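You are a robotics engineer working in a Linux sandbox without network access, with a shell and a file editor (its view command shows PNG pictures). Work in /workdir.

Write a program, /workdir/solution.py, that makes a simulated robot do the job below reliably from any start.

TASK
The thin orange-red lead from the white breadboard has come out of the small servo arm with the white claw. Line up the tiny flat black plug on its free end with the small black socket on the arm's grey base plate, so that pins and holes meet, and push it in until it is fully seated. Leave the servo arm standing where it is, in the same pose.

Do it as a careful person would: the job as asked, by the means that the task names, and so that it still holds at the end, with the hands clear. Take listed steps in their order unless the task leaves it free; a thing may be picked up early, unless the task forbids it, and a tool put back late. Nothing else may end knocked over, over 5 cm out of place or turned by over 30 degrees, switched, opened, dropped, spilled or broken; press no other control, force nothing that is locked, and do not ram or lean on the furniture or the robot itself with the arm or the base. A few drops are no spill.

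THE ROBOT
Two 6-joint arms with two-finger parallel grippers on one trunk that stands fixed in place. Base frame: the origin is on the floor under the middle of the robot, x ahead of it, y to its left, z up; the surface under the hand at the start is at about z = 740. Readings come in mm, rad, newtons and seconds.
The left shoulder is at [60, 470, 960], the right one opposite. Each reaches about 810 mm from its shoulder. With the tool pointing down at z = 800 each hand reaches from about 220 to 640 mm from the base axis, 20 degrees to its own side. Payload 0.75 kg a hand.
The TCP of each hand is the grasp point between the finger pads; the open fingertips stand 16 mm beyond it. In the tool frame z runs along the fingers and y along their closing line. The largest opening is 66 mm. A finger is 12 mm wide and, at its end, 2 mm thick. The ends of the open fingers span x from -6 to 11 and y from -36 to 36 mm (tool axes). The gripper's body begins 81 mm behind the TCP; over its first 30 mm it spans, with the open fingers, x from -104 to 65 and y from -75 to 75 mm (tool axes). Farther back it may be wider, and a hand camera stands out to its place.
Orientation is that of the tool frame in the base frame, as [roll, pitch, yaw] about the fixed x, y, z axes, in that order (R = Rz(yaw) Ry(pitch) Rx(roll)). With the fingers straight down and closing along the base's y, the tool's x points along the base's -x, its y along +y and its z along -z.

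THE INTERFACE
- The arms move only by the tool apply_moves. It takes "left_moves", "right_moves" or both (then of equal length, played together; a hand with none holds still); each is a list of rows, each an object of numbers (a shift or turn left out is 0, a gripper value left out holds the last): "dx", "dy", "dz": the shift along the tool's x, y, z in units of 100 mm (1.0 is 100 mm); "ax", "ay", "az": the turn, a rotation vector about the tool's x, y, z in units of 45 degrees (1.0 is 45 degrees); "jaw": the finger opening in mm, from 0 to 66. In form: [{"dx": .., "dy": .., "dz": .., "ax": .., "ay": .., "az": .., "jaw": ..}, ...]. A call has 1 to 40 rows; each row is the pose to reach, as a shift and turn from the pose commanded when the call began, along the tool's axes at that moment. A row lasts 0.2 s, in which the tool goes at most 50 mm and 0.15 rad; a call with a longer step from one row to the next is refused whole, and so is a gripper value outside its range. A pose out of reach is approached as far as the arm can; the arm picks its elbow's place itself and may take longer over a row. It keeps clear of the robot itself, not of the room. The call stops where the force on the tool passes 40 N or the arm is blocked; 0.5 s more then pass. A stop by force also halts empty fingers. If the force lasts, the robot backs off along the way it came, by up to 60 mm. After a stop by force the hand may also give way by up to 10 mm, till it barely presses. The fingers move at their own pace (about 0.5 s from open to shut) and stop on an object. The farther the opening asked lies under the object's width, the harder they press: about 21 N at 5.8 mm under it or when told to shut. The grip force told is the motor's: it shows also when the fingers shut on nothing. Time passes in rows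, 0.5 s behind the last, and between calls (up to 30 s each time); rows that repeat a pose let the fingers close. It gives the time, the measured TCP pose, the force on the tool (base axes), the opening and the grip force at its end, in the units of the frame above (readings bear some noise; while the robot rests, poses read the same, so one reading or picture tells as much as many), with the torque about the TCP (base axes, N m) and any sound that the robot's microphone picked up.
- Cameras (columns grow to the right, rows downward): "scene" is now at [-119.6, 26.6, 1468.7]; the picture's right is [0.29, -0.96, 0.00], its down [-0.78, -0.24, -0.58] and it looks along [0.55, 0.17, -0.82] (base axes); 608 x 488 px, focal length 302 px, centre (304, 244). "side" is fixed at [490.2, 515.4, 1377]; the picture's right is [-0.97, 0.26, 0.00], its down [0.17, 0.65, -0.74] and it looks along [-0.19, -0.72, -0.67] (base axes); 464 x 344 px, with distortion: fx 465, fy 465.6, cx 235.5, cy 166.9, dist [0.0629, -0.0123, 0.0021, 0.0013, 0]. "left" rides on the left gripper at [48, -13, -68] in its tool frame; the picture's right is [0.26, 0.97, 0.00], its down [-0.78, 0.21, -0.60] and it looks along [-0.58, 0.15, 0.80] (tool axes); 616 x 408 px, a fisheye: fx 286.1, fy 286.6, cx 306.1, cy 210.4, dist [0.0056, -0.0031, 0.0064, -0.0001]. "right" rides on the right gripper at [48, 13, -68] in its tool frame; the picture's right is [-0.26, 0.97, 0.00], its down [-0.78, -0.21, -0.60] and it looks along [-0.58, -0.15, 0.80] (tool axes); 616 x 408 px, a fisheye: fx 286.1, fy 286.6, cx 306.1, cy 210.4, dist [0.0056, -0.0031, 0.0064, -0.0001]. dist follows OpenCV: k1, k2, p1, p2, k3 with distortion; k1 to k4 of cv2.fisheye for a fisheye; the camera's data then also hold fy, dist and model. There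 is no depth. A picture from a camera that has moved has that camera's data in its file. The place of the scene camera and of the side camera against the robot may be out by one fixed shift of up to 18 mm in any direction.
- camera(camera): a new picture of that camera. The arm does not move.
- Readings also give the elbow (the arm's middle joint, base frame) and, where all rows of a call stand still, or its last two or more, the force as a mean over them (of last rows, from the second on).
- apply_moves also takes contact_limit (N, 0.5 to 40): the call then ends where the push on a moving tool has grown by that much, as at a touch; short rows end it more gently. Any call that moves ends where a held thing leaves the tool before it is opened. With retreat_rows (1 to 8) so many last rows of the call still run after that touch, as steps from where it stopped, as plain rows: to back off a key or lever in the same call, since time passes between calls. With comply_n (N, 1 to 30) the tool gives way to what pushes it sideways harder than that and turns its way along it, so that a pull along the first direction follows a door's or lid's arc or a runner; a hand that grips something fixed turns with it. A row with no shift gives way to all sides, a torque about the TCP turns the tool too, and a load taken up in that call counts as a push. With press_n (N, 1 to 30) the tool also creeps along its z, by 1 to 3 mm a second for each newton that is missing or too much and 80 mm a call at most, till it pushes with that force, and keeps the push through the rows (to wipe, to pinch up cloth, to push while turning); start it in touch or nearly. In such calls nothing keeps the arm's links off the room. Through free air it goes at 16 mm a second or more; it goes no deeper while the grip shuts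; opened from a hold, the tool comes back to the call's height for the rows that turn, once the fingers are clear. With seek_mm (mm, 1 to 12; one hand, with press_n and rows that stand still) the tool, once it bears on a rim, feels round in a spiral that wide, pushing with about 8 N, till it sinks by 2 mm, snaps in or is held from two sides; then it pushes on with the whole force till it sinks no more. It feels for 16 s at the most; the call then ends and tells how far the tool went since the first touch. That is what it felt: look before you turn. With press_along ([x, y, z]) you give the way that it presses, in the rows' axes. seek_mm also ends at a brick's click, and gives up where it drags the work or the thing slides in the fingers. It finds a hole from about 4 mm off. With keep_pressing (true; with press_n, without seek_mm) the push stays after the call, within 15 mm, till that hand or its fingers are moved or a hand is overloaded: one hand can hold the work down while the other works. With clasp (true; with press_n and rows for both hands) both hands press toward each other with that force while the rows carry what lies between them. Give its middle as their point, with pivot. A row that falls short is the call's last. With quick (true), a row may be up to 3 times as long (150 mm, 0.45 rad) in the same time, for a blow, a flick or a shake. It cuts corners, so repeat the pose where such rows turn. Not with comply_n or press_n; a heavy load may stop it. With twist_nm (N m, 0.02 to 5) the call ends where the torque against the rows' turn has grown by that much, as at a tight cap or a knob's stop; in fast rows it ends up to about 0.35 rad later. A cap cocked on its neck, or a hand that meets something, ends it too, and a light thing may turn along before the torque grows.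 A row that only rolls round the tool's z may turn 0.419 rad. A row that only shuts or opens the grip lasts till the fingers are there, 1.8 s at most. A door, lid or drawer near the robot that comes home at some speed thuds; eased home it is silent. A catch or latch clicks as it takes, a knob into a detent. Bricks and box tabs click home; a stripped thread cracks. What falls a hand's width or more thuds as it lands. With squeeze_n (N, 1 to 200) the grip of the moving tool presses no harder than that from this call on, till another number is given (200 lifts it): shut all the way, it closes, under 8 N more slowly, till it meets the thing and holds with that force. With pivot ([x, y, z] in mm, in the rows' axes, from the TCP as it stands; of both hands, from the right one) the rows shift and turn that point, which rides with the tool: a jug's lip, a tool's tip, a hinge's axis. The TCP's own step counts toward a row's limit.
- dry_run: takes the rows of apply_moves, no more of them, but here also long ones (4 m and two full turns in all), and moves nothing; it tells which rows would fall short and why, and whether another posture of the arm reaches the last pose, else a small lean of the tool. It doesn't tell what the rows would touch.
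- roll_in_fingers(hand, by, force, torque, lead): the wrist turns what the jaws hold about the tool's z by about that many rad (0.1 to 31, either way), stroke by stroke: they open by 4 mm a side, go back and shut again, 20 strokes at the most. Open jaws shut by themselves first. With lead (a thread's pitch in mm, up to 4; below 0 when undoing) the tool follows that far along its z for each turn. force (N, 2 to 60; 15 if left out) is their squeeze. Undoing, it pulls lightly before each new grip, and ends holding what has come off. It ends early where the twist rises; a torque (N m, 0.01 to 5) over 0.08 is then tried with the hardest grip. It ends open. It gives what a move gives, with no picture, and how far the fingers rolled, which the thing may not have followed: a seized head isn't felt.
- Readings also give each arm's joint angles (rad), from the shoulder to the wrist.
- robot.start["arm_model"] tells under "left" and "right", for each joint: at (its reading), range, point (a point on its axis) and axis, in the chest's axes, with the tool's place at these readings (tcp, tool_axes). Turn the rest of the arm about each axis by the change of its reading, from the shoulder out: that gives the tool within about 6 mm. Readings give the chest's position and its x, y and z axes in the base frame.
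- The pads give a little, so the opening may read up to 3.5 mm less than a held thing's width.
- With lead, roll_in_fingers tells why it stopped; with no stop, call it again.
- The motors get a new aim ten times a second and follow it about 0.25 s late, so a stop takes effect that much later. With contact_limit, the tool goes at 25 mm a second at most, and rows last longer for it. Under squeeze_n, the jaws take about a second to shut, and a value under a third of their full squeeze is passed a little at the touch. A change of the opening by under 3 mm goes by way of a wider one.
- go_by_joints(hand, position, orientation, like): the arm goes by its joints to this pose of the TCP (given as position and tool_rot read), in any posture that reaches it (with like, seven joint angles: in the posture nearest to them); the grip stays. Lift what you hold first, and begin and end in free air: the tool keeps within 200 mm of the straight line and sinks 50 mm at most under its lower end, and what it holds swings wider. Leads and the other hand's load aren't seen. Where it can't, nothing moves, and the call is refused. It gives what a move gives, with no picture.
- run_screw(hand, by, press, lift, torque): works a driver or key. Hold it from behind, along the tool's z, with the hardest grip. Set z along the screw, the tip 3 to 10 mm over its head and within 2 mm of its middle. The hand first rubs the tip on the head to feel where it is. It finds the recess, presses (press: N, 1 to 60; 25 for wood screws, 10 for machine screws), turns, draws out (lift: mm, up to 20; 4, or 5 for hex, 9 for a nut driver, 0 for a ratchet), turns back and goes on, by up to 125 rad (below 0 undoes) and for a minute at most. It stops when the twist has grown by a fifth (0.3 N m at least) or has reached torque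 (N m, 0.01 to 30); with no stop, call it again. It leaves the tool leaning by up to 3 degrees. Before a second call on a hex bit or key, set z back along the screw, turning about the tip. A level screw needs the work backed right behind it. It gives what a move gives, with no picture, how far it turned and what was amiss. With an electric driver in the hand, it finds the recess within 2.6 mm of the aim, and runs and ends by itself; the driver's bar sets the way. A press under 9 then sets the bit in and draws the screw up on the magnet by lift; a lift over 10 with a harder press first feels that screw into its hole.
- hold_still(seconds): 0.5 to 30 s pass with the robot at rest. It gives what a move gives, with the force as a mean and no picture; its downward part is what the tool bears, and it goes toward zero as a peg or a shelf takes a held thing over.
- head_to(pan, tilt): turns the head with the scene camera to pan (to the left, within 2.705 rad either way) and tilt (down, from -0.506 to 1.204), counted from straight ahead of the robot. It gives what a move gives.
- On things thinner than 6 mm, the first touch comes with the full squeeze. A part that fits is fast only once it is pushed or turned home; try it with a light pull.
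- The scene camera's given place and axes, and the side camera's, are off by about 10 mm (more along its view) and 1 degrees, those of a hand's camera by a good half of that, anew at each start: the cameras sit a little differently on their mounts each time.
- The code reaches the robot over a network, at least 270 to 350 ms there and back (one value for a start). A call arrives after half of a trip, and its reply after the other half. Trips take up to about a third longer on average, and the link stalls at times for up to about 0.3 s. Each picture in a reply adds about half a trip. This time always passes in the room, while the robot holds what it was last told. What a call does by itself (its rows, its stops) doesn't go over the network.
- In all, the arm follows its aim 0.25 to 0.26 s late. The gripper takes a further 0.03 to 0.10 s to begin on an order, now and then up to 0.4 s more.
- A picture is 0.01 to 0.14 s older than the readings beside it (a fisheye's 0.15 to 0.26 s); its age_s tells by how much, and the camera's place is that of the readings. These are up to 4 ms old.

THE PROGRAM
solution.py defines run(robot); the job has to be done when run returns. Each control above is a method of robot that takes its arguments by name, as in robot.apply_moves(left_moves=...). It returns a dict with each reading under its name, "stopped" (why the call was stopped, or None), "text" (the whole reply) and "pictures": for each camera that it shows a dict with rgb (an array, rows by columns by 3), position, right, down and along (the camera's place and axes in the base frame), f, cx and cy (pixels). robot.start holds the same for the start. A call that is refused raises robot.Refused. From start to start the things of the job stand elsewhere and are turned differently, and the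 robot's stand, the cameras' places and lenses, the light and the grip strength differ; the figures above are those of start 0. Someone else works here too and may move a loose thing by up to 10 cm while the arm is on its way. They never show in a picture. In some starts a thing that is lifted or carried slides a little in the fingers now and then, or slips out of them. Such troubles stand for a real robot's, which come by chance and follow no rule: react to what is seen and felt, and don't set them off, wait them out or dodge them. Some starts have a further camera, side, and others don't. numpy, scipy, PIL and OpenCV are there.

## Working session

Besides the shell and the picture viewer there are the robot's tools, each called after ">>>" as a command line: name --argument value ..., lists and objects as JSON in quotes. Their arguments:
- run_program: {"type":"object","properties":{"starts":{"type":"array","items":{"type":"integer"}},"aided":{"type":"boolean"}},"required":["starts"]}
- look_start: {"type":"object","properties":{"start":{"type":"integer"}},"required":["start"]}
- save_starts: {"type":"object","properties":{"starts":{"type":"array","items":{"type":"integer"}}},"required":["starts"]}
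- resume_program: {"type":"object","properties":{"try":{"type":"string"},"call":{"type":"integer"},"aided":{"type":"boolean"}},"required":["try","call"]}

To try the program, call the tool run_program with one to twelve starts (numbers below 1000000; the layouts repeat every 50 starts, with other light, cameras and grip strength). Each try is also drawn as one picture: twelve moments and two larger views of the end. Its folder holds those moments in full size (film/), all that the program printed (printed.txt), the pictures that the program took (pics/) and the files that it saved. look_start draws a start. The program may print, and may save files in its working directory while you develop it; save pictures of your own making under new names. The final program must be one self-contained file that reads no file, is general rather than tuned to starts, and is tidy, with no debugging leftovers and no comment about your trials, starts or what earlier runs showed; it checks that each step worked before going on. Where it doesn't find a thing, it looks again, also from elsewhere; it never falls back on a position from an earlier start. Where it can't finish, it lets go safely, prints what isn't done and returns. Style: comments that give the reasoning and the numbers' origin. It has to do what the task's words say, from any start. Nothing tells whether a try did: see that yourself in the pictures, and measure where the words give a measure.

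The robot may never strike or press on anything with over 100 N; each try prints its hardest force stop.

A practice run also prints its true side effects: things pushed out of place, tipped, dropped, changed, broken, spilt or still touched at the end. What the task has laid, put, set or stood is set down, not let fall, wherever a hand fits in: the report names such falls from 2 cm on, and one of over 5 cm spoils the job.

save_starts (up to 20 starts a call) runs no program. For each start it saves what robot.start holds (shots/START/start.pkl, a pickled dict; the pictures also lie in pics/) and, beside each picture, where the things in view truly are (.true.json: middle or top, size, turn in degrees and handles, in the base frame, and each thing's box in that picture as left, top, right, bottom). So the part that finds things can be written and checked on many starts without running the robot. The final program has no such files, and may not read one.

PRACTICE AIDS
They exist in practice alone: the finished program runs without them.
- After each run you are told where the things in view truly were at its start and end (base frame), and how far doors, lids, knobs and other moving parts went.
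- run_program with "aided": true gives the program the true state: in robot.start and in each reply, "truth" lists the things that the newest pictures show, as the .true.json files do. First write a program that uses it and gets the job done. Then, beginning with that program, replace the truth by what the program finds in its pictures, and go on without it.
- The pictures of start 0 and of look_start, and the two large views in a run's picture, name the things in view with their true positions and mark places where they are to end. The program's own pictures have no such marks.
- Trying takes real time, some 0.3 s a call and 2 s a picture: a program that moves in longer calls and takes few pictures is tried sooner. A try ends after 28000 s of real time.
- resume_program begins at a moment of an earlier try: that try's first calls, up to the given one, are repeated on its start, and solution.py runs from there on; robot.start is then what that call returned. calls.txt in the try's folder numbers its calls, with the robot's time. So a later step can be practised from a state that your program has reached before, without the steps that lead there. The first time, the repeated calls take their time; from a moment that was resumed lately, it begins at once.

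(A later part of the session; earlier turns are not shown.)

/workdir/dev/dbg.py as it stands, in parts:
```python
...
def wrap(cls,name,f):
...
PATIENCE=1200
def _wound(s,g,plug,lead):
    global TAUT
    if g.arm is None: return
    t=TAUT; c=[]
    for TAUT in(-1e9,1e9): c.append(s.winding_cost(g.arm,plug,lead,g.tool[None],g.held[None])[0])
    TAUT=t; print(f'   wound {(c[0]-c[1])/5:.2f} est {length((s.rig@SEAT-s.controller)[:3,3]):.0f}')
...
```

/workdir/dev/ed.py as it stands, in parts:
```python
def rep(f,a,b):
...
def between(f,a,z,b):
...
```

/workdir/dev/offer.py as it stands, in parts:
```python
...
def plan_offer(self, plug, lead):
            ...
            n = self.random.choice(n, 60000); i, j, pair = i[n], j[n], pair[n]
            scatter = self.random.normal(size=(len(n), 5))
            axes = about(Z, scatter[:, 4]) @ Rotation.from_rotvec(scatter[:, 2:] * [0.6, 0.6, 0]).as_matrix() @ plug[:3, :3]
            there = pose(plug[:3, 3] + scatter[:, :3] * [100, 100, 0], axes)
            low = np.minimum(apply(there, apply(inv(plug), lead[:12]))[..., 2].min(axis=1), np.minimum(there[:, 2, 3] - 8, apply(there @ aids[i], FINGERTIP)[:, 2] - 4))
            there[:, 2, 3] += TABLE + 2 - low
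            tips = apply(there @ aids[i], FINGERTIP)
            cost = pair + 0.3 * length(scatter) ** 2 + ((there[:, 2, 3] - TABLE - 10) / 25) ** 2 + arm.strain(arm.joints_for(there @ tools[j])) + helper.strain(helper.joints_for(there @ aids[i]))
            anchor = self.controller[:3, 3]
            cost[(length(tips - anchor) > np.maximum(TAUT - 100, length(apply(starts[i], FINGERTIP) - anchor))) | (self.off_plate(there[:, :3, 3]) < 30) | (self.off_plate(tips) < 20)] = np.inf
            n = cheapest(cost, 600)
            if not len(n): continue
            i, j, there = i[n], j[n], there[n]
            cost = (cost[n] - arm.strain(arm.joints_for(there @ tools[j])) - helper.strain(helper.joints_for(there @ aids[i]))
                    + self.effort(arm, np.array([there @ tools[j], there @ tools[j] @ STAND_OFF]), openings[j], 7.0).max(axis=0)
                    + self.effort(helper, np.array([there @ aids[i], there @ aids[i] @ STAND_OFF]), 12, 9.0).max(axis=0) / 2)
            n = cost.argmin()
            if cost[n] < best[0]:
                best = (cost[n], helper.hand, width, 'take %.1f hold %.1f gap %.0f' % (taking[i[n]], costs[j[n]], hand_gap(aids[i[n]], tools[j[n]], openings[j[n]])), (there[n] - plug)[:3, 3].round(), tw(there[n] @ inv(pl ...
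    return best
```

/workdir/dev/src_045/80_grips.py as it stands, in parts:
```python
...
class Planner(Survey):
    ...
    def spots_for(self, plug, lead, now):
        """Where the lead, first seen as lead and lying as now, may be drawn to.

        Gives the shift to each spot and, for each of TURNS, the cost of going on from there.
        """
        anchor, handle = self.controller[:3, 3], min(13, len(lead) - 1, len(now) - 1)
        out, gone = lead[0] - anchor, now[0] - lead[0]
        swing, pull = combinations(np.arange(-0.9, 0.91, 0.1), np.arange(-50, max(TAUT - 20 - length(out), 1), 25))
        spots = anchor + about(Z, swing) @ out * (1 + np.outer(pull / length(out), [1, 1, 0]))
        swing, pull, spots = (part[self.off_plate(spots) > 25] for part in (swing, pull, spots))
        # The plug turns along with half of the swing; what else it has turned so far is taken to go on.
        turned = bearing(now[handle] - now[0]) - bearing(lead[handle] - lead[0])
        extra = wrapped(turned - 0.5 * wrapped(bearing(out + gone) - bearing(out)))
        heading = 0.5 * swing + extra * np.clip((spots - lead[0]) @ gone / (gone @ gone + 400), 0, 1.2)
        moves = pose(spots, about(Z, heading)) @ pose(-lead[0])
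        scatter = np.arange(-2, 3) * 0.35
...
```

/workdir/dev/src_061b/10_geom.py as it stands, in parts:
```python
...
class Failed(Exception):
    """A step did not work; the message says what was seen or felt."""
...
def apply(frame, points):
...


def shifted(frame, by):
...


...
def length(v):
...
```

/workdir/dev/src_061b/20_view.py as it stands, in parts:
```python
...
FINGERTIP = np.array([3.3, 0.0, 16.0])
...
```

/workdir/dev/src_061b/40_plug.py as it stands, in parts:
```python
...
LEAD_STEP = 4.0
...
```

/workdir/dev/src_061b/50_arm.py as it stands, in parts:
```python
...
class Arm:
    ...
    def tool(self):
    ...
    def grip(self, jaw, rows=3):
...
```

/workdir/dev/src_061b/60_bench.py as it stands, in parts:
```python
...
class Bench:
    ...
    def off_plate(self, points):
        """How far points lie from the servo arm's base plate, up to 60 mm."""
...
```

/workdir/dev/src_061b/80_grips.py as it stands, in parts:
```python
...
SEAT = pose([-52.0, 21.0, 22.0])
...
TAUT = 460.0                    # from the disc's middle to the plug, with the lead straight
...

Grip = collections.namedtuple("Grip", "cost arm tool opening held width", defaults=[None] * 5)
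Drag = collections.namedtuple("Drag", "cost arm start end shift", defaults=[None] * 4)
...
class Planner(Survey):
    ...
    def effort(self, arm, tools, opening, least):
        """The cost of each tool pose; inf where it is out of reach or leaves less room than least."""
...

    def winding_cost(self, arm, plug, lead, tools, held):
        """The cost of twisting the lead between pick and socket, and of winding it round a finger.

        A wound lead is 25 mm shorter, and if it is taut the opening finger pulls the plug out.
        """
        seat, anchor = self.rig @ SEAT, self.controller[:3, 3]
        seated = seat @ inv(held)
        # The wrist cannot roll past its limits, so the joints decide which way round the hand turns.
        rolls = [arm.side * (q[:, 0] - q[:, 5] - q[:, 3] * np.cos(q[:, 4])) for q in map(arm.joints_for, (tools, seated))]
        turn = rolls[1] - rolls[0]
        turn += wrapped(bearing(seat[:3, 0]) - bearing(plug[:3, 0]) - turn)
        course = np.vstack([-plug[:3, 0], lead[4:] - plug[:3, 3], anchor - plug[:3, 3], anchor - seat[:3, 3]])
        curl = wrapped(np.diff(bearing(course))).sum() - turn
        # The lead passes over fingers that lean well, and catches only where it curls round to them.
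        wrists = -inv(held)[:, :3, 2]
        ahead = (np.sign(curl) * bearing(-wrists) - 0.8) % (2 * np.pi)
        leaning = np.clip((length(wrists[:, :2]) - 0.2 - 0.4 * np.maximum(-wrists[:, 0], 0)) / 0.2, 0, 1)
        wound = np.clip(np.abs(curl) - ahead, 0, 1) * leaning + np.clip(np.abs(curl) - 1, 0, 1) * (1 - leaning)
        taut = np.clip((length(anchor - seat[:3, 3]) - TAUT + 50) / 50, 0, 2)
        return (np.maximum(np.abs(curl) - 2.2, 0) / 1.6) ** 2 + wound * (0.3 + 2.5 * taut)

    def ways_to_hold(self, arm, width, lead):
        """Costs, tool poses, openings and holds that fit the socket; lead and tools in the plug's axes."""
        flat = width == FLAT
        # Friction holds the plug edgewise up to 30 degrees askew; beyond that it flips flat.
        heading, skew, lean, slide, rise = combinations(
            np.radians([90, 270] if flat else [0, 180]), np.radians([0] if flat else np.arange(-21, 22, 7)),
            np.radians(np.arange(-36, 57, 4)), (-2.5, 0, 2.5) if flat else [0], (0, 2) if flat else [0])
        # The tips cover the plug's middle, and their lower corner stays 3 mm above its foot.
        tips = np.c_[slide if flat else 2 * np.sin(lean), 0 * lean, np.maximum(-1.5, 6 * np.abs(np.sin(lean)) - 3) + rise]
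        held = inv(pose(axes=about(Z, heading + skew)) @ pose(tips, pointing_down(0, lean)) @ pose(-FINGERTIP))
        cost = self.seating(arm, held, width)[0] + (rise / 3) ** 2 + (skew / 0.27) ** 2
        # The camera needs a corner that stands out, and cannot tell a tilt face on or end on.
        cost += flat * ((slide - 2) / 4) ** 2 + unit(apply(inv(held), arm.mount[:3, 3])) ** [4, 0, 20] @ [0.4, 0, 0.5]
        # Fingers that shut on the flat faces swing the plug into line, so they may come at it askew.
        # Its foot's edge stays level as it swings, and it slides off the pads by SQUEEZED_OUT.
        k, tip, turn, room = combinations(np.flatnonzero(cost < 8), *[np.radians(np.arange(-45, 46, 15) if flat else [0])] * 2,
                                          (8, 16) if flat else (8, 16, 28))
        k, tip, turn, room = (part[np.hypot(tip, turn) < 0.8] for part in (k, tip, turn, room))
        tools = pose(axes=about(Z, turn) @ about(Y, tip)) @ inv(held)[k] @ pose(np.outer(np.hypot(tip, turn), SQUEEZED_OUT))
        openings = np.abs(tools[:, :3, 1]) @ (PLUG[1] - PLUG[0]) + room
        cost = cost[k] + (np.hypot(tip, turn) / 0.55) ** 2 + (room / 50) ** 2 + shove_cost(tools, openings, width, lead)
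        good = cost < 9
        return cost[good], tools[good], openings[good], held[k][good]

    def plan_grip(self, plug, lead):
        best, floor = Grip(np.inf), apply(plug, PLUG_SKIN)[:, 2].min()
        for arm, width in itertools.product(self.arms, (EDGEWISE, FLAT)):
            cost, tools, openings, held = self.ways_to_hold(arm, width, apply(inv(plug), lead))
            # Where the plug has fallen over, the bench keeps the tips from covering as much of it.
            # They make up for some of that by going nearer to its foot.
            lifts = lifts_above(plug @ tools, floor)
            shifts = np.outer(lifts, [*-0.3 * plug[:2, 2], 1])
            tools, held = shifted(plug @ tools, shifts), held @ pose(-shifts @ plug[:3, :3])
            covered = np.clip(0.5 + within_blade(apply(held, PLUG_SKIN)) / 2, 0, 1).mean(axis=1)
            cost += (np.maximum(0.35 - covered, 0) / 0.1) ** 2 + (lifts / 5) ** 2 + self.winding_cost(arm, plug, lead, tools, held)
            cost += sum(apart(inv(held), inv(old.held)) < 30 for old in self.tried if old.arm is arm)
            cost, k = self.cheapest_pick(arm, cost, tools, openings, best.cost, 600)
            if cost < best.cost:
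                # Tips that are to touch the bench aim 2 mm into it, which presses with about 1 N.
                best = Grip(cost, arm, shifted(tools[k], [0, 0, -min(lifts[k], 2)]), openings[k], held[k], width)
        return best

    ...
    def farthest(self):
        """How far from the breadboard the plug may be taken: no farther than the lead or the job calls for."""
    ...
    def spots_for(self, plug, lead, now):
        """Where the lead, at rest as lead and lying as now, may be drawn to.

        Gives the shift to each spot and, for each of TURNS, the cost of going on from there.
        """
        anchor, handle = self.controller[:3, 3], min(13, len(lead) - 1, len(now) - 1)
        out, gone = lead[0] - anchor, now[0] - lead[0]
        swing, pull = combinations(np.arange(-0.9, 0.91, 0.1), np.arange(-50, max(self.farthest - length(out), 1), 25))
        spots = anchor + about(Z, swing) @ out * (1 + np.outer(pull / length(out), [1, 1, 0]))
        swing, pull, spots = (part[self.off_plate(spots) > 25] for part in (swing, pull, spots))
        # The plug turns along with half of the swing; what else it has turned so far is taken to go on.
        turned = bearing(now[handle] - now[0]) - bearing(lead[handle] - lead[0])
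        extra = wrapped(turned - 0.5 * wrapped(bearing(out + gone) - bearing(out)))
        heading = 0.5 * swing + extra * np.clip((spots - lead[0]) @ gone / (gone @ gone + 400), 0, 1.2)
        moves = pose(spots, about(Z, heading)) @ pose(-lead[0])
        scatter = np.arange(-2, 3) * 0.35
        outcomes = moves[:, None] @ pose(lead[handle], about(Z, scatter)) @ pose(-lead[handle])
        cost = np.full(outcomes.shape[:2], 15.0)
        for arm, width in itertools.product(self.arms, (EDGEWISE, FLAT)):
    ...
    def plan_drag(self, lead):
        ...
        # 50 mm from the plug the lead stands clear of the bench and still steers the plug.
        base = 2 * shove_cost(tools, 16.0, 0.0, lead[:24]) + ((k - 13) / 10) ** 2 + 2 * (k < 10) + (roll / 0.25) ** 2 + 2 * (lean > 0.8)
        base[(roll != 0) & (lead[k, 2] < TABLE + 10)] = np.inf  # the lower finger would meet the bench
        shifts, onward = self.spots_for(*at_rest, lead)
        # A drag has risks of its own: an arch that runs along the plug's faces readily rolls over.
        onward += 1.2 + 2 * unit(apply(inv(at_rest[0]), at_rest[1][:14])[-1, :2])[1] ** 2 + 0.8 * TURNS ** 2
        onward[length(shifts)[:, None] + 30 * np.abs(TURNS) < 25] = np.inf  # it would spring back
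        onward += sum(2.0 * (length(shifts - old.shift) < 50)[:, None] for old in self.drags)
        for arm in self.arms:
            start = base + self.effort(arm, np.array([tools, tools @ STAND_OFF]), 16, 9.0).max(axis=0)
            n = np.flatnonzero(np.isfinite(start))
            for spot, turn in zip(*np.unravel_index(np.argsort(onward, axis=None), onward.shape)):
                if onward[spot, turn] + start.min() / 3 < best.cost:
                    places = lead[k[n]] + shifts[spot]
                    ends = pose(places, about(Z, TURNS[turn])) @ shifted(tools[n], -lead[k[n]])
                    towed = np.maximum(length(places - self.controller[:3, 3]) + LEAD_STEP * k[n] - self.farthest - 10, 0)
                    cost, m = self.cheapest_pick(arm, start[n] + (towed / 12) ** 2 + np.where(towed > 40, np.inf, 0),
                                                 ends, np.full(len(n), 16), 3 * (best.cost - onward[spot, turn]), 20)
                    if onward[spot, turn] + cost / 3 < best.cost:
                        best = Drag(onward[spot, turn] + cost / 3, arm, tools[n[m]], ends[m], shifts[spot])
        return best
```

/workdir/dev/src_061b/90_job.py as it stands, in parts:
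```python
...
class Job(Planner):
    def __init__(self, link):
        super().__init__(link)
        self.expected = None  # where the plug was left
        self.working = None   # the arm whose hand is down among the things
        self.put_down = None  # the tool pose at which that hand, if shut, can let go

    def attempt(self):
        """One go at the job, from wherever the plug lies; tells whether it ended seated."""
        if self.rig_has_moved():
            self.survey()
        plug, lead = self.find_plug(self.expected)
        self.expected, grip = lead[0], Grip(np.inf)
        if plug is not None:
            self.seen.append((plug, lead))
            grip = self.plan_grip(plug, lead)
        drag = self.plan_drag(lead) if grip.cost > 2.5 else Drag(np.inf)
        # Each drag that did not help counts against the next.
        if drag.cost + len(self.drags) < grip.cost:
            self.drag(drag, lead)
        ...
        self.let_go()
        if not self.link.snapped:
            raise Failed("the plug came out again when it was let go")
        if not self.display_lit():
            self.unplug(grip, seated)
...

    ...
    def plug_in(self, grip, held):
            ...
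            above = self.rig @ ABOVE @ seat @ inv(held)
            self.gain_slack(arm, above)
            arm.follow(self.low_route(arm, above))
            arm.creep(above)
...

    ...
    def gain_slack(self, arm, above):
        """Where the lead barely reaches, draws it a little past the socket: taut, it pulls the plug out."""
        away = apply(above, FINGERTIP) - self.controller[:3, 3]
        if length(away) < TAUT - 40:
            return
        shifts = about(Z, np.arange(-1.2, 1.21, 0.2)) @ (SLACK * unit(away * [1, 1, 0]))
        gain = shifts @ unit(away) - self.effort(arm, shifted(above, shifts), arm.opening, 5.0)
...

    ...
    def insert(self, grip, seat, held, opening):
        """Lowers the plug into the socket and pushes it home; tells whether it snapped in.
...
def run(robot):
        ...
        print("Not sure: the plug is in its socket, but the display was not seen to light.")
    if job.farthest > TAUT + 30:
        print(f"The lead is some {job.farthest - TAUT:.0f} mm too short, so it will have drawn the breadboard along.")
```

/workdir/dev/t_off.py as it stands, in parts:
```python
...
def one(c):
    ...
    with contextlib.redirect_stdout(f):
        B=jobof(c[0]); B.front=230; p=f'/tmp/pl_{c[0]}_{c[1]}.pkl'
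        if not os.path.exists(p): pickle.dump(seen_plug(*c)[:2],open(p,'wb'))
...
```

```bash
cd /workdir/dev; sed -i "s/B.front=230; p=/B.front=230; B.__dict__.pop('at_rest',0); p=/; s/Pool(6)/Pool(2)/" t_off.py; OMP_NUM_THREADS=1 python t_off.py | tee /tmp/off_before.txt
```

```text
('048_start200', 45) [517.5  95.  745. ] yaw 10 tilt 0 7.7 left w3 lean -7 open 25 seat 369 now 261 | drag 5.5 left [-99. 155.] to [419. 250.] ext 243 t 16
('061_start403', 42) [416.  -70.5 747. ] yaw 40 tilt 2 5.9 right w12 lean 10 open 20 seat 521 now 394 | drag 5.5 right [-104.   67.] to [312.  -3.] ext 415 t 26
('048_start205', 45) [380.3  71.8 745.1] yaw 31 tilt 3 none seat 576 now 311 | drag 5.9 left [176. -74.] to [556.  -2.] ext 308 t 38
('048_start107', 45) [496.9 178.1 746.2] yaw -157 tilt 0 none seat 473 now 236 | drag 8.5 left [-207. -113.] to [290.  65.] ext 463 t 23
('061_start412', 41) [410.2  99.9 746.5] yaw -97 tilt 2 15.0 left w3 lean 43 open 27 seat 542 now 297 | drag 5.3 left [-138.   12.] to [272. 113.] ext 395 t 38
('053_start319', 45) [454.6 115.7 745.3] yaw 85 tilt 0 4.8 right w3 lean 38 open 19 seat 451 now 283 | drag 3.5 left [-59. -13.] to [396. 103.] ext 335 t 24
('051_start74', 45) [459.6 172.3 745.8] yaw 37 tilt 1 none seat 483 now 221 | drag 5.6 left [ -54. -143.] to [406.  30.] ext 371 t 27
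('051_start78', 82) [449.8 114.7 745.1] yaw -89 tilt 1 none seat 468 now 230 | drag 11.4 left [  88. -135.] to [538. -20.] ext 326 t 28
('061_start442', 39) [506.4 114.9 745.1] yaw 17 tilt 4 none seat 554 now 297 | drag 8.8 left [-136.  -52.] to [370.  63.] ext 423 t 26
('061_start445', 43) [339.4 -62.4 745.2] yaw -164 tilt 4 none seat 507 now 454 | drag 5.1 left [-122.   80.] to [218.  17.] ext 504 t 12
('061_start449', 41) [561.3   8.7 745.2] yaw -16 tilt 4 11.6 left w3 lean 44 open 27 seat 519 now 297 | drag 5.1 left [-104.   64.] to [456.  73.] ext 315 t 36
('053_start301', 41) [393.8  64.8 745.1] yaw -50 tilt 2 3.5 left w12 lean 41 open 20 seat 492 now 371 | drag 3.6 left [-59. 200.] to [335. 265.] ext 335 t 23
('061_start416', 40) [417.  106.  745.1] yaw -100 tilt 1 4.1 right w3 lean 47 open 17 seat 482 now 273 | drag 4.5 left [-77.  58.] to [340. 164.] ext 321 t 39
('061_start442', 117) [414.3 146.4 746. ] yaw 3 tilt 5 13.8 right w3 lean -15 open 21 seat 554 now 333 | drag 7.6 left [ -61. -116.] to [353.  30.] ext 458 t 23
('061_start442', 156) [361.7  73.7 745.8] yaw -1 tilt 48 none seat 554 now 418 | drag 9.7 left [-118.   26.] to [249.  99.] ext 494 t 18
('061_start442', 353) [277.2 196.8 741.3] yaw -103 tilt 87 25.0 right w3 lean -6 open 19 seat 554 now 426 | drag 14.8 left [ 41. -27.] to [317. 164.] ext 402 t 19
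('053_start301', 191) [331.7  96.8 745.2] yaw -50 tilt 26 6.5 left w3 lean -29 open 14 seat 492 now 400 | drag 6.8 left [  58. -106.] to [389.  -7.] ext 427 t 21
```

```bash
cd /workdir/dev; cat ed.py; cat > /tmp/e.py <<'E'
import sys; sys.path.insert(0,'/workdir/dev')
from ed import *
f='src/80_grips.py'
between(f,'    @property\n    def farthest(self):','    def spots_for(','')
E
sed -n '/def between/,$p' ed.py
```

```text
def rep(f,a,b):
    p='/workdir/dev/src/'+f; s=open(p).read(); assert s.count(a)==1,(f,s.count(a),a); open(p,'w').write(s.replace(a,b))
def between(f,a,z,b):
    p='/workdir/dev/src/'+f; s=open(p).read(); assert s.count(a)==1,(f,s.count(a),a); i=s.index(a); j=s.index(z,i) if z else len(s); open(p,'w').write(s[:i]+b+s[j:])
def between(f,a,z,b):
    p='/workdir/dev/src/'+f; s=open(p).read(); assert s.count(a)==1,(f,s.count(a),a); i=s.index(a); j=s.index(z,i) if z else len(s); open(p,'w').write(s[:i]+b+s[j:])
```

```bash
cd /workdir/dev; cat > /tmp/e.py <<'E'
import sys; sys.path.insert(0,'/workdir/dev')
from ed import *
f='80_grips.py'
between(f,'    @property\n    def farthest(self):','    def spots_for(','')
rep(f,"max(self.farthest - length(out), 1), 25))","max(TAUT - 20 - length(out), 1), 25))")
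rep(f,"""        swing, pull, spots = (part[self.off_plate(spots) > 25] for part in (swing, pull, spots))
""","""        free = (self.off_plate(spots) > 25) & (spots[:, 0] > self.front + 20)
        swing, pull, spots = swing[free], pull[free], spots[free]
""")
rep(f,"""        for arm in self.arms:
            start = base + self.effort(""","""        anchor = self.controller[:3, 3]
        farthest = max(TAUT - 10, length(lead[0] - anchor) + 10)  # beyond that the lead tows the breadboard
        for arm in self.arms:
            start = base + self.effort(""")
rep(f,"length(places - self.controller[:3, 3]) + LEAD_STEP * k[n] - self.farthest - 10, 0)","length(places - anchor) + LEAD_STEP * k[n] - farthest, 0)")
E
python /tmp/e.py; OMP_NUM_THREADS=1 python t_off.py | tee /tmp/off_after.txt
```

```text
('048_start200', 45) [517.5  95.  745. ] yaw 10 tilt 0 7.7 left w3 lean -7 open 25 seat 369 now 261 | drag 5.5 left [-99. 155.] to [419. 250.] ext 243 t 15
('061_start403', 42) [416.  -70.5 747. ] yaw 40 tilt 2 5.9 right w12 lean 10 open 20 seat 521 now 394 | drag 5.6 left [-106.  116.] to [309.  45.] ext 389 t 16
('048_start205', 45) [380.3  71.8 745.1] yaw 31 tilt 3 none seat 576 now 311 | drag 5.9 left [176. -74.] to [556.  -2.] ext 308 t 25
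('048_start107', 45) [496.9 178.1 746.2] yaw -157 tilt 0 none seat 473 now 236 | drag 8.6 left [  48. -156.] to [545.  22.] ext 354 t 21
('061_start412', 41) [410.2  99.9 746.5] yaw -97 tilt 2 15.0 left w3 lean 43 open 27 seat 542 now 297 | drag 5.3 left [-138.   12.] to [272. 113.] ext 395 t 25
('053_start319', 45) [454.6 115.7 745.3] yaw 85 tilt 0 4.8 right w3 lean 38 open 19 seat 451 now 283 | drag 3.5 left [-59. -13.] to [396. 103.] ext 335 t 24
('051_start74', 45) [459.6 172.3 745.8] yaw 37 tilt 1 none seat 483 now 221 | drag 5.6 left [ -54. -143.] to [406.  30.] ext 371 t 22
('051_start78', 82) [449.8 114.7 745.1] yaw -89 tilt 1 none seat 468 now 230 | drag 11.4 left [  88. -135.] to [538. -20.] ext 326 t 26
('061_start442', 39) [506.4 114.9 745.1] yaw 17 tilt 4 none seat 554 now 297 | drag 9.3 left [-101.  -16.] to [405.  99.] ext 373 t 20
('061_start445', 43) [339.4 -62.4 745.2] yaw -164 tilt 4 none seat 507 now 454 | drag 5.1 left [-50. 161.] to [289.  99.] ext 403 t 9
('061_start449', 41) [561.3   8.7 745.2] yaw -16 tilt 4 11.6 left w3 lean 44 open 27 seat 519 now 297 | drag 5.1 left [-104.   64.] to [456.  73.] ext 315 t 31
('053_start301', 41) [393.8  64.8 745.1] yaw -50 tilt 2 3.5 left w12 lean 41 open 20 seat 492 now 371 | drag 3.6 left [-59. 200.] to [335. 265.] ext 335 t 20
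('061_start416', 40) [417.  106.  745.1] yaw -100 tilt 1 4.1 right w3 lean 47 open 17 seat 482 now 273 | drag 4.5 left [-77.  58.] to [340. 164.] ext 321 t 37
('061_start442', 117) [414.3 146.4 746. ] yaw 3 tilt 5 13.8 right w3 lean -15 open 21 seat 554 now 333 | drag 8.7 left [-10. -62.] to [404.  84.] ext 383 t 19
('061_start442', 156) [361.7  73.7 745.8] yaw -1 tilt 48 none seat 554 now 418 | drag 16.6 left [-55.  66.] to [311. 140.] ext 419 t 11
('061_start442', 353) [277.2 196.8 741.3] yaw -103 tilt 87 25.0 right w3 lean -6 open 19 seat 554 now 426 | drag 14.9 left [ 41. -27.] to [317. 164.] ext 402 t 11
('053_start301', 191) [331.7  96.8 745.2] yaw -50 tilt 26 6.5 left w3 lean -29 open 14 seat 492 now 400 | drag 6.8 left [  58. -106.] to [389.  -7.] ext 427 t 18
```

```bash
cd /workdir/dev; cat > /tmp/e.py <<'E'
import sys; sys.path.insert(0,'/workdir/dev')
from ed import *
f='80_grips.py'
rep(f,'"cost arm tool opening held width", defaults=[None] * 5)','"cost arm tool opening held width wound", defaults=[None] * 6)')
between(f,'    def winding_cost(','        seat, anchor = self.rig @ SEAT','''    @property
    def overstretch(self):
        """By how much the socket lies farther from the breadboard than the straight lead reaches."""
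        return length((self.rig @ SEAT - self.controller)[:3, 3]) - TAUT

    def winding(self, arm, plug, lead, tools, held):
        """For each grip, how far it curls the lead by the socket, and the odds that it is then round a finger."""
''')
between(f,'        taut = np.clip((length(anchor','    def ways_to_hold(','''        return np.abs(curl), wound

    def winding_cost(self, *grips):
        """A wound lead is 25 mm shorter, and if it is taut the opening finger pulls the plug out."""
        curl, wound = self.winding(*grips)
        taut = np.clip(self.overstretch / 50 + 1, 0, 2)
        return (np.maximum(curl - 2.2, 0) / 1.6) ** 2 + wound * (0.3 + 2.5 * taut)

''')
rep(f,'''                # Tips that are to touch the bench aim 2 mm into it, which presses with about 1 N.
                best = Grip(cost, arm, shifted(tools[k], [0, 0, -min(lifts[k], 2)]), openings[k], held[k], width)
''','''                wound = self.winding(arm, plug, lead, tools, held)[1][k] > 0.3
                # Tips that are to touch the bench aim 2 mm into it, which presses with about 1 N.
                best = Grip(cost, arm, shifted(tools[k], [0, 0, -min(lifts[k], 2)]), openings[k], held[k], width, wound)
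''')
f='90_job.py'
rep(f,'''        self.put_down = None  # the tool pose at which that hand, if shut, can let go
''','''        self.put_down = None  # the tool pose at which that hand, if shut, can let go
        self.tugged = False   # whether the plug has once come out on being let go
''')
rep(f,'''        if not self.link.snapped:
            raise Failed("the plug came''','''        if not self.link.snapped:
            self.tugged = True
            raise Failed("the plug came''')
rep(f,'''            self.gain_slack(arm, above)
''','''            if (grip.wound or self.tugged) and self.overstretch > -40:
                self.gain_slack(arm, above)
''')
rep(f,'''        """Where the lead barely reaches, draws it a little past the socket: taut, it pulls the plug out."""
        away = apply(above, FINGERTIP) - self.controller[:3, 3]
        if length(away) < TAUT - 40:
            return
''','''        """Draws a lead that barely reaches a little past the socket, so that it does not pull the plug out."""
        away = apply(above, FINGERTIP) - self.controller[:3, 3]
''')
between(f,'    if job.farthest > TAUT + 30:',None,'''    if job.overstretch > 30:
        print("The socket lies at the end of the lead's reach, so the breadboard may have been drawn along.")
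''')
E
python /tmp/e.py; python - <<'E'
s=open('/workdir/dev/dbg.py').read()
i=s.index('def _wound'); 
s=s[:i]+'''def _wound(s,g,plug,lead):
    if g.arm is not None: print(f'   wound {s.winding(g.arm,plug,lead,g.tool[None],g.held[None])[1][0]:.2f} est {s.overstretch+TAUT:.0f}')
wrap(Job,'plan_grip',_wound)
'''
open('/workdir/dev/dbg.py','w').write(s)
E
./mk.sh; cat t_pull2.py | head -40; cat ../summ.py; ls ../shots | wc -l; ls ../runs/060_start42; cat ../runs/060_start42/printed.txt
```

```text
1871 ../solution.py
from lib import *
for n in sys.argv[1:]:
    L,M=run_(n); T=M[-1]['truth']; print(n)
    disc=np.array(T['weight disc']['centre'][:2]); off=np.round((disc-[648,313])/50)*50
    def body(T):
        k=T['knob board']; return pose(k['centre'][:2]+[0],about(Z,np.radians(k['yaw']+52)))@pose([-572-off[0],-237-off[1],0])
    A0=np.r_[np.array([693,317])+off,819]; last=0
    for e in sorted(L+M,key=lambda e:e['n']):
        T=e['truth']
        if 'knob board' not in T or 'servo lead rig plug' not in T: continue
        a=apply(body(T),A0); d=length(a-A0); p=np.array(T['servo lead rig plug']['centre'])
        if abs(d-last)>2: print('  ',e['n'],e['tag'],f"moved {d:.0f} span {length((p-a)[:2]):.0f} plug-seat",(apply(inv(rigof(T)),p)-[-52,21,22]).round(),'yaw',T['servo lead rig plug']['yaw']-T['servo claw rig']['yaw']); last=d
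    print(''.join('   '+l for l in open(f'/workdir/runs/{n}/printed.txt') if 'grip' in l or 'slack' in l or 'drag' in l),end='')
import json,glob,pickle,sys,os
import numpy as np
for s in sorted(int(x) for x in os.listdir('shots')):
    T={}
    for f in glob.glob(f'shots/{s}/pics/*.true.json'):
        for t in json.load(open(f))['things']: T[t['name']]=t
    d=pickle.load(open(f'shots/{s}/start.pkl','rb'))
    p=T['servo lead rig plug'];r=T['servo claw rig'];k=T['knob board']
    a=np.radians(r['yaw']);R=np.array([[np.cos(a),np.sin(a)],[-np.sin(a),np.cos(a)]])
    rel=R@(np.array(p['centre'][:2])-r['centre'][:2]); relk=R@(np.array(k['centre'][:2])-r['centre'][:2])
    print(s,'plug',p['centre'],p['size'],p['yaw'],p['tilt'],'rig',r['centre'],r['size'],r['yaw'],'board',k['centre'],k['yaw'],'rel',rel.round(),relk.round(),list(d['pictures']) , d['left_position'],d['right_position'])
20
calls.txt
film
film.png
pics
printed.txt
solution.py
The lead is some 93 mm too short, so it will have drawn the breadboard along.
```

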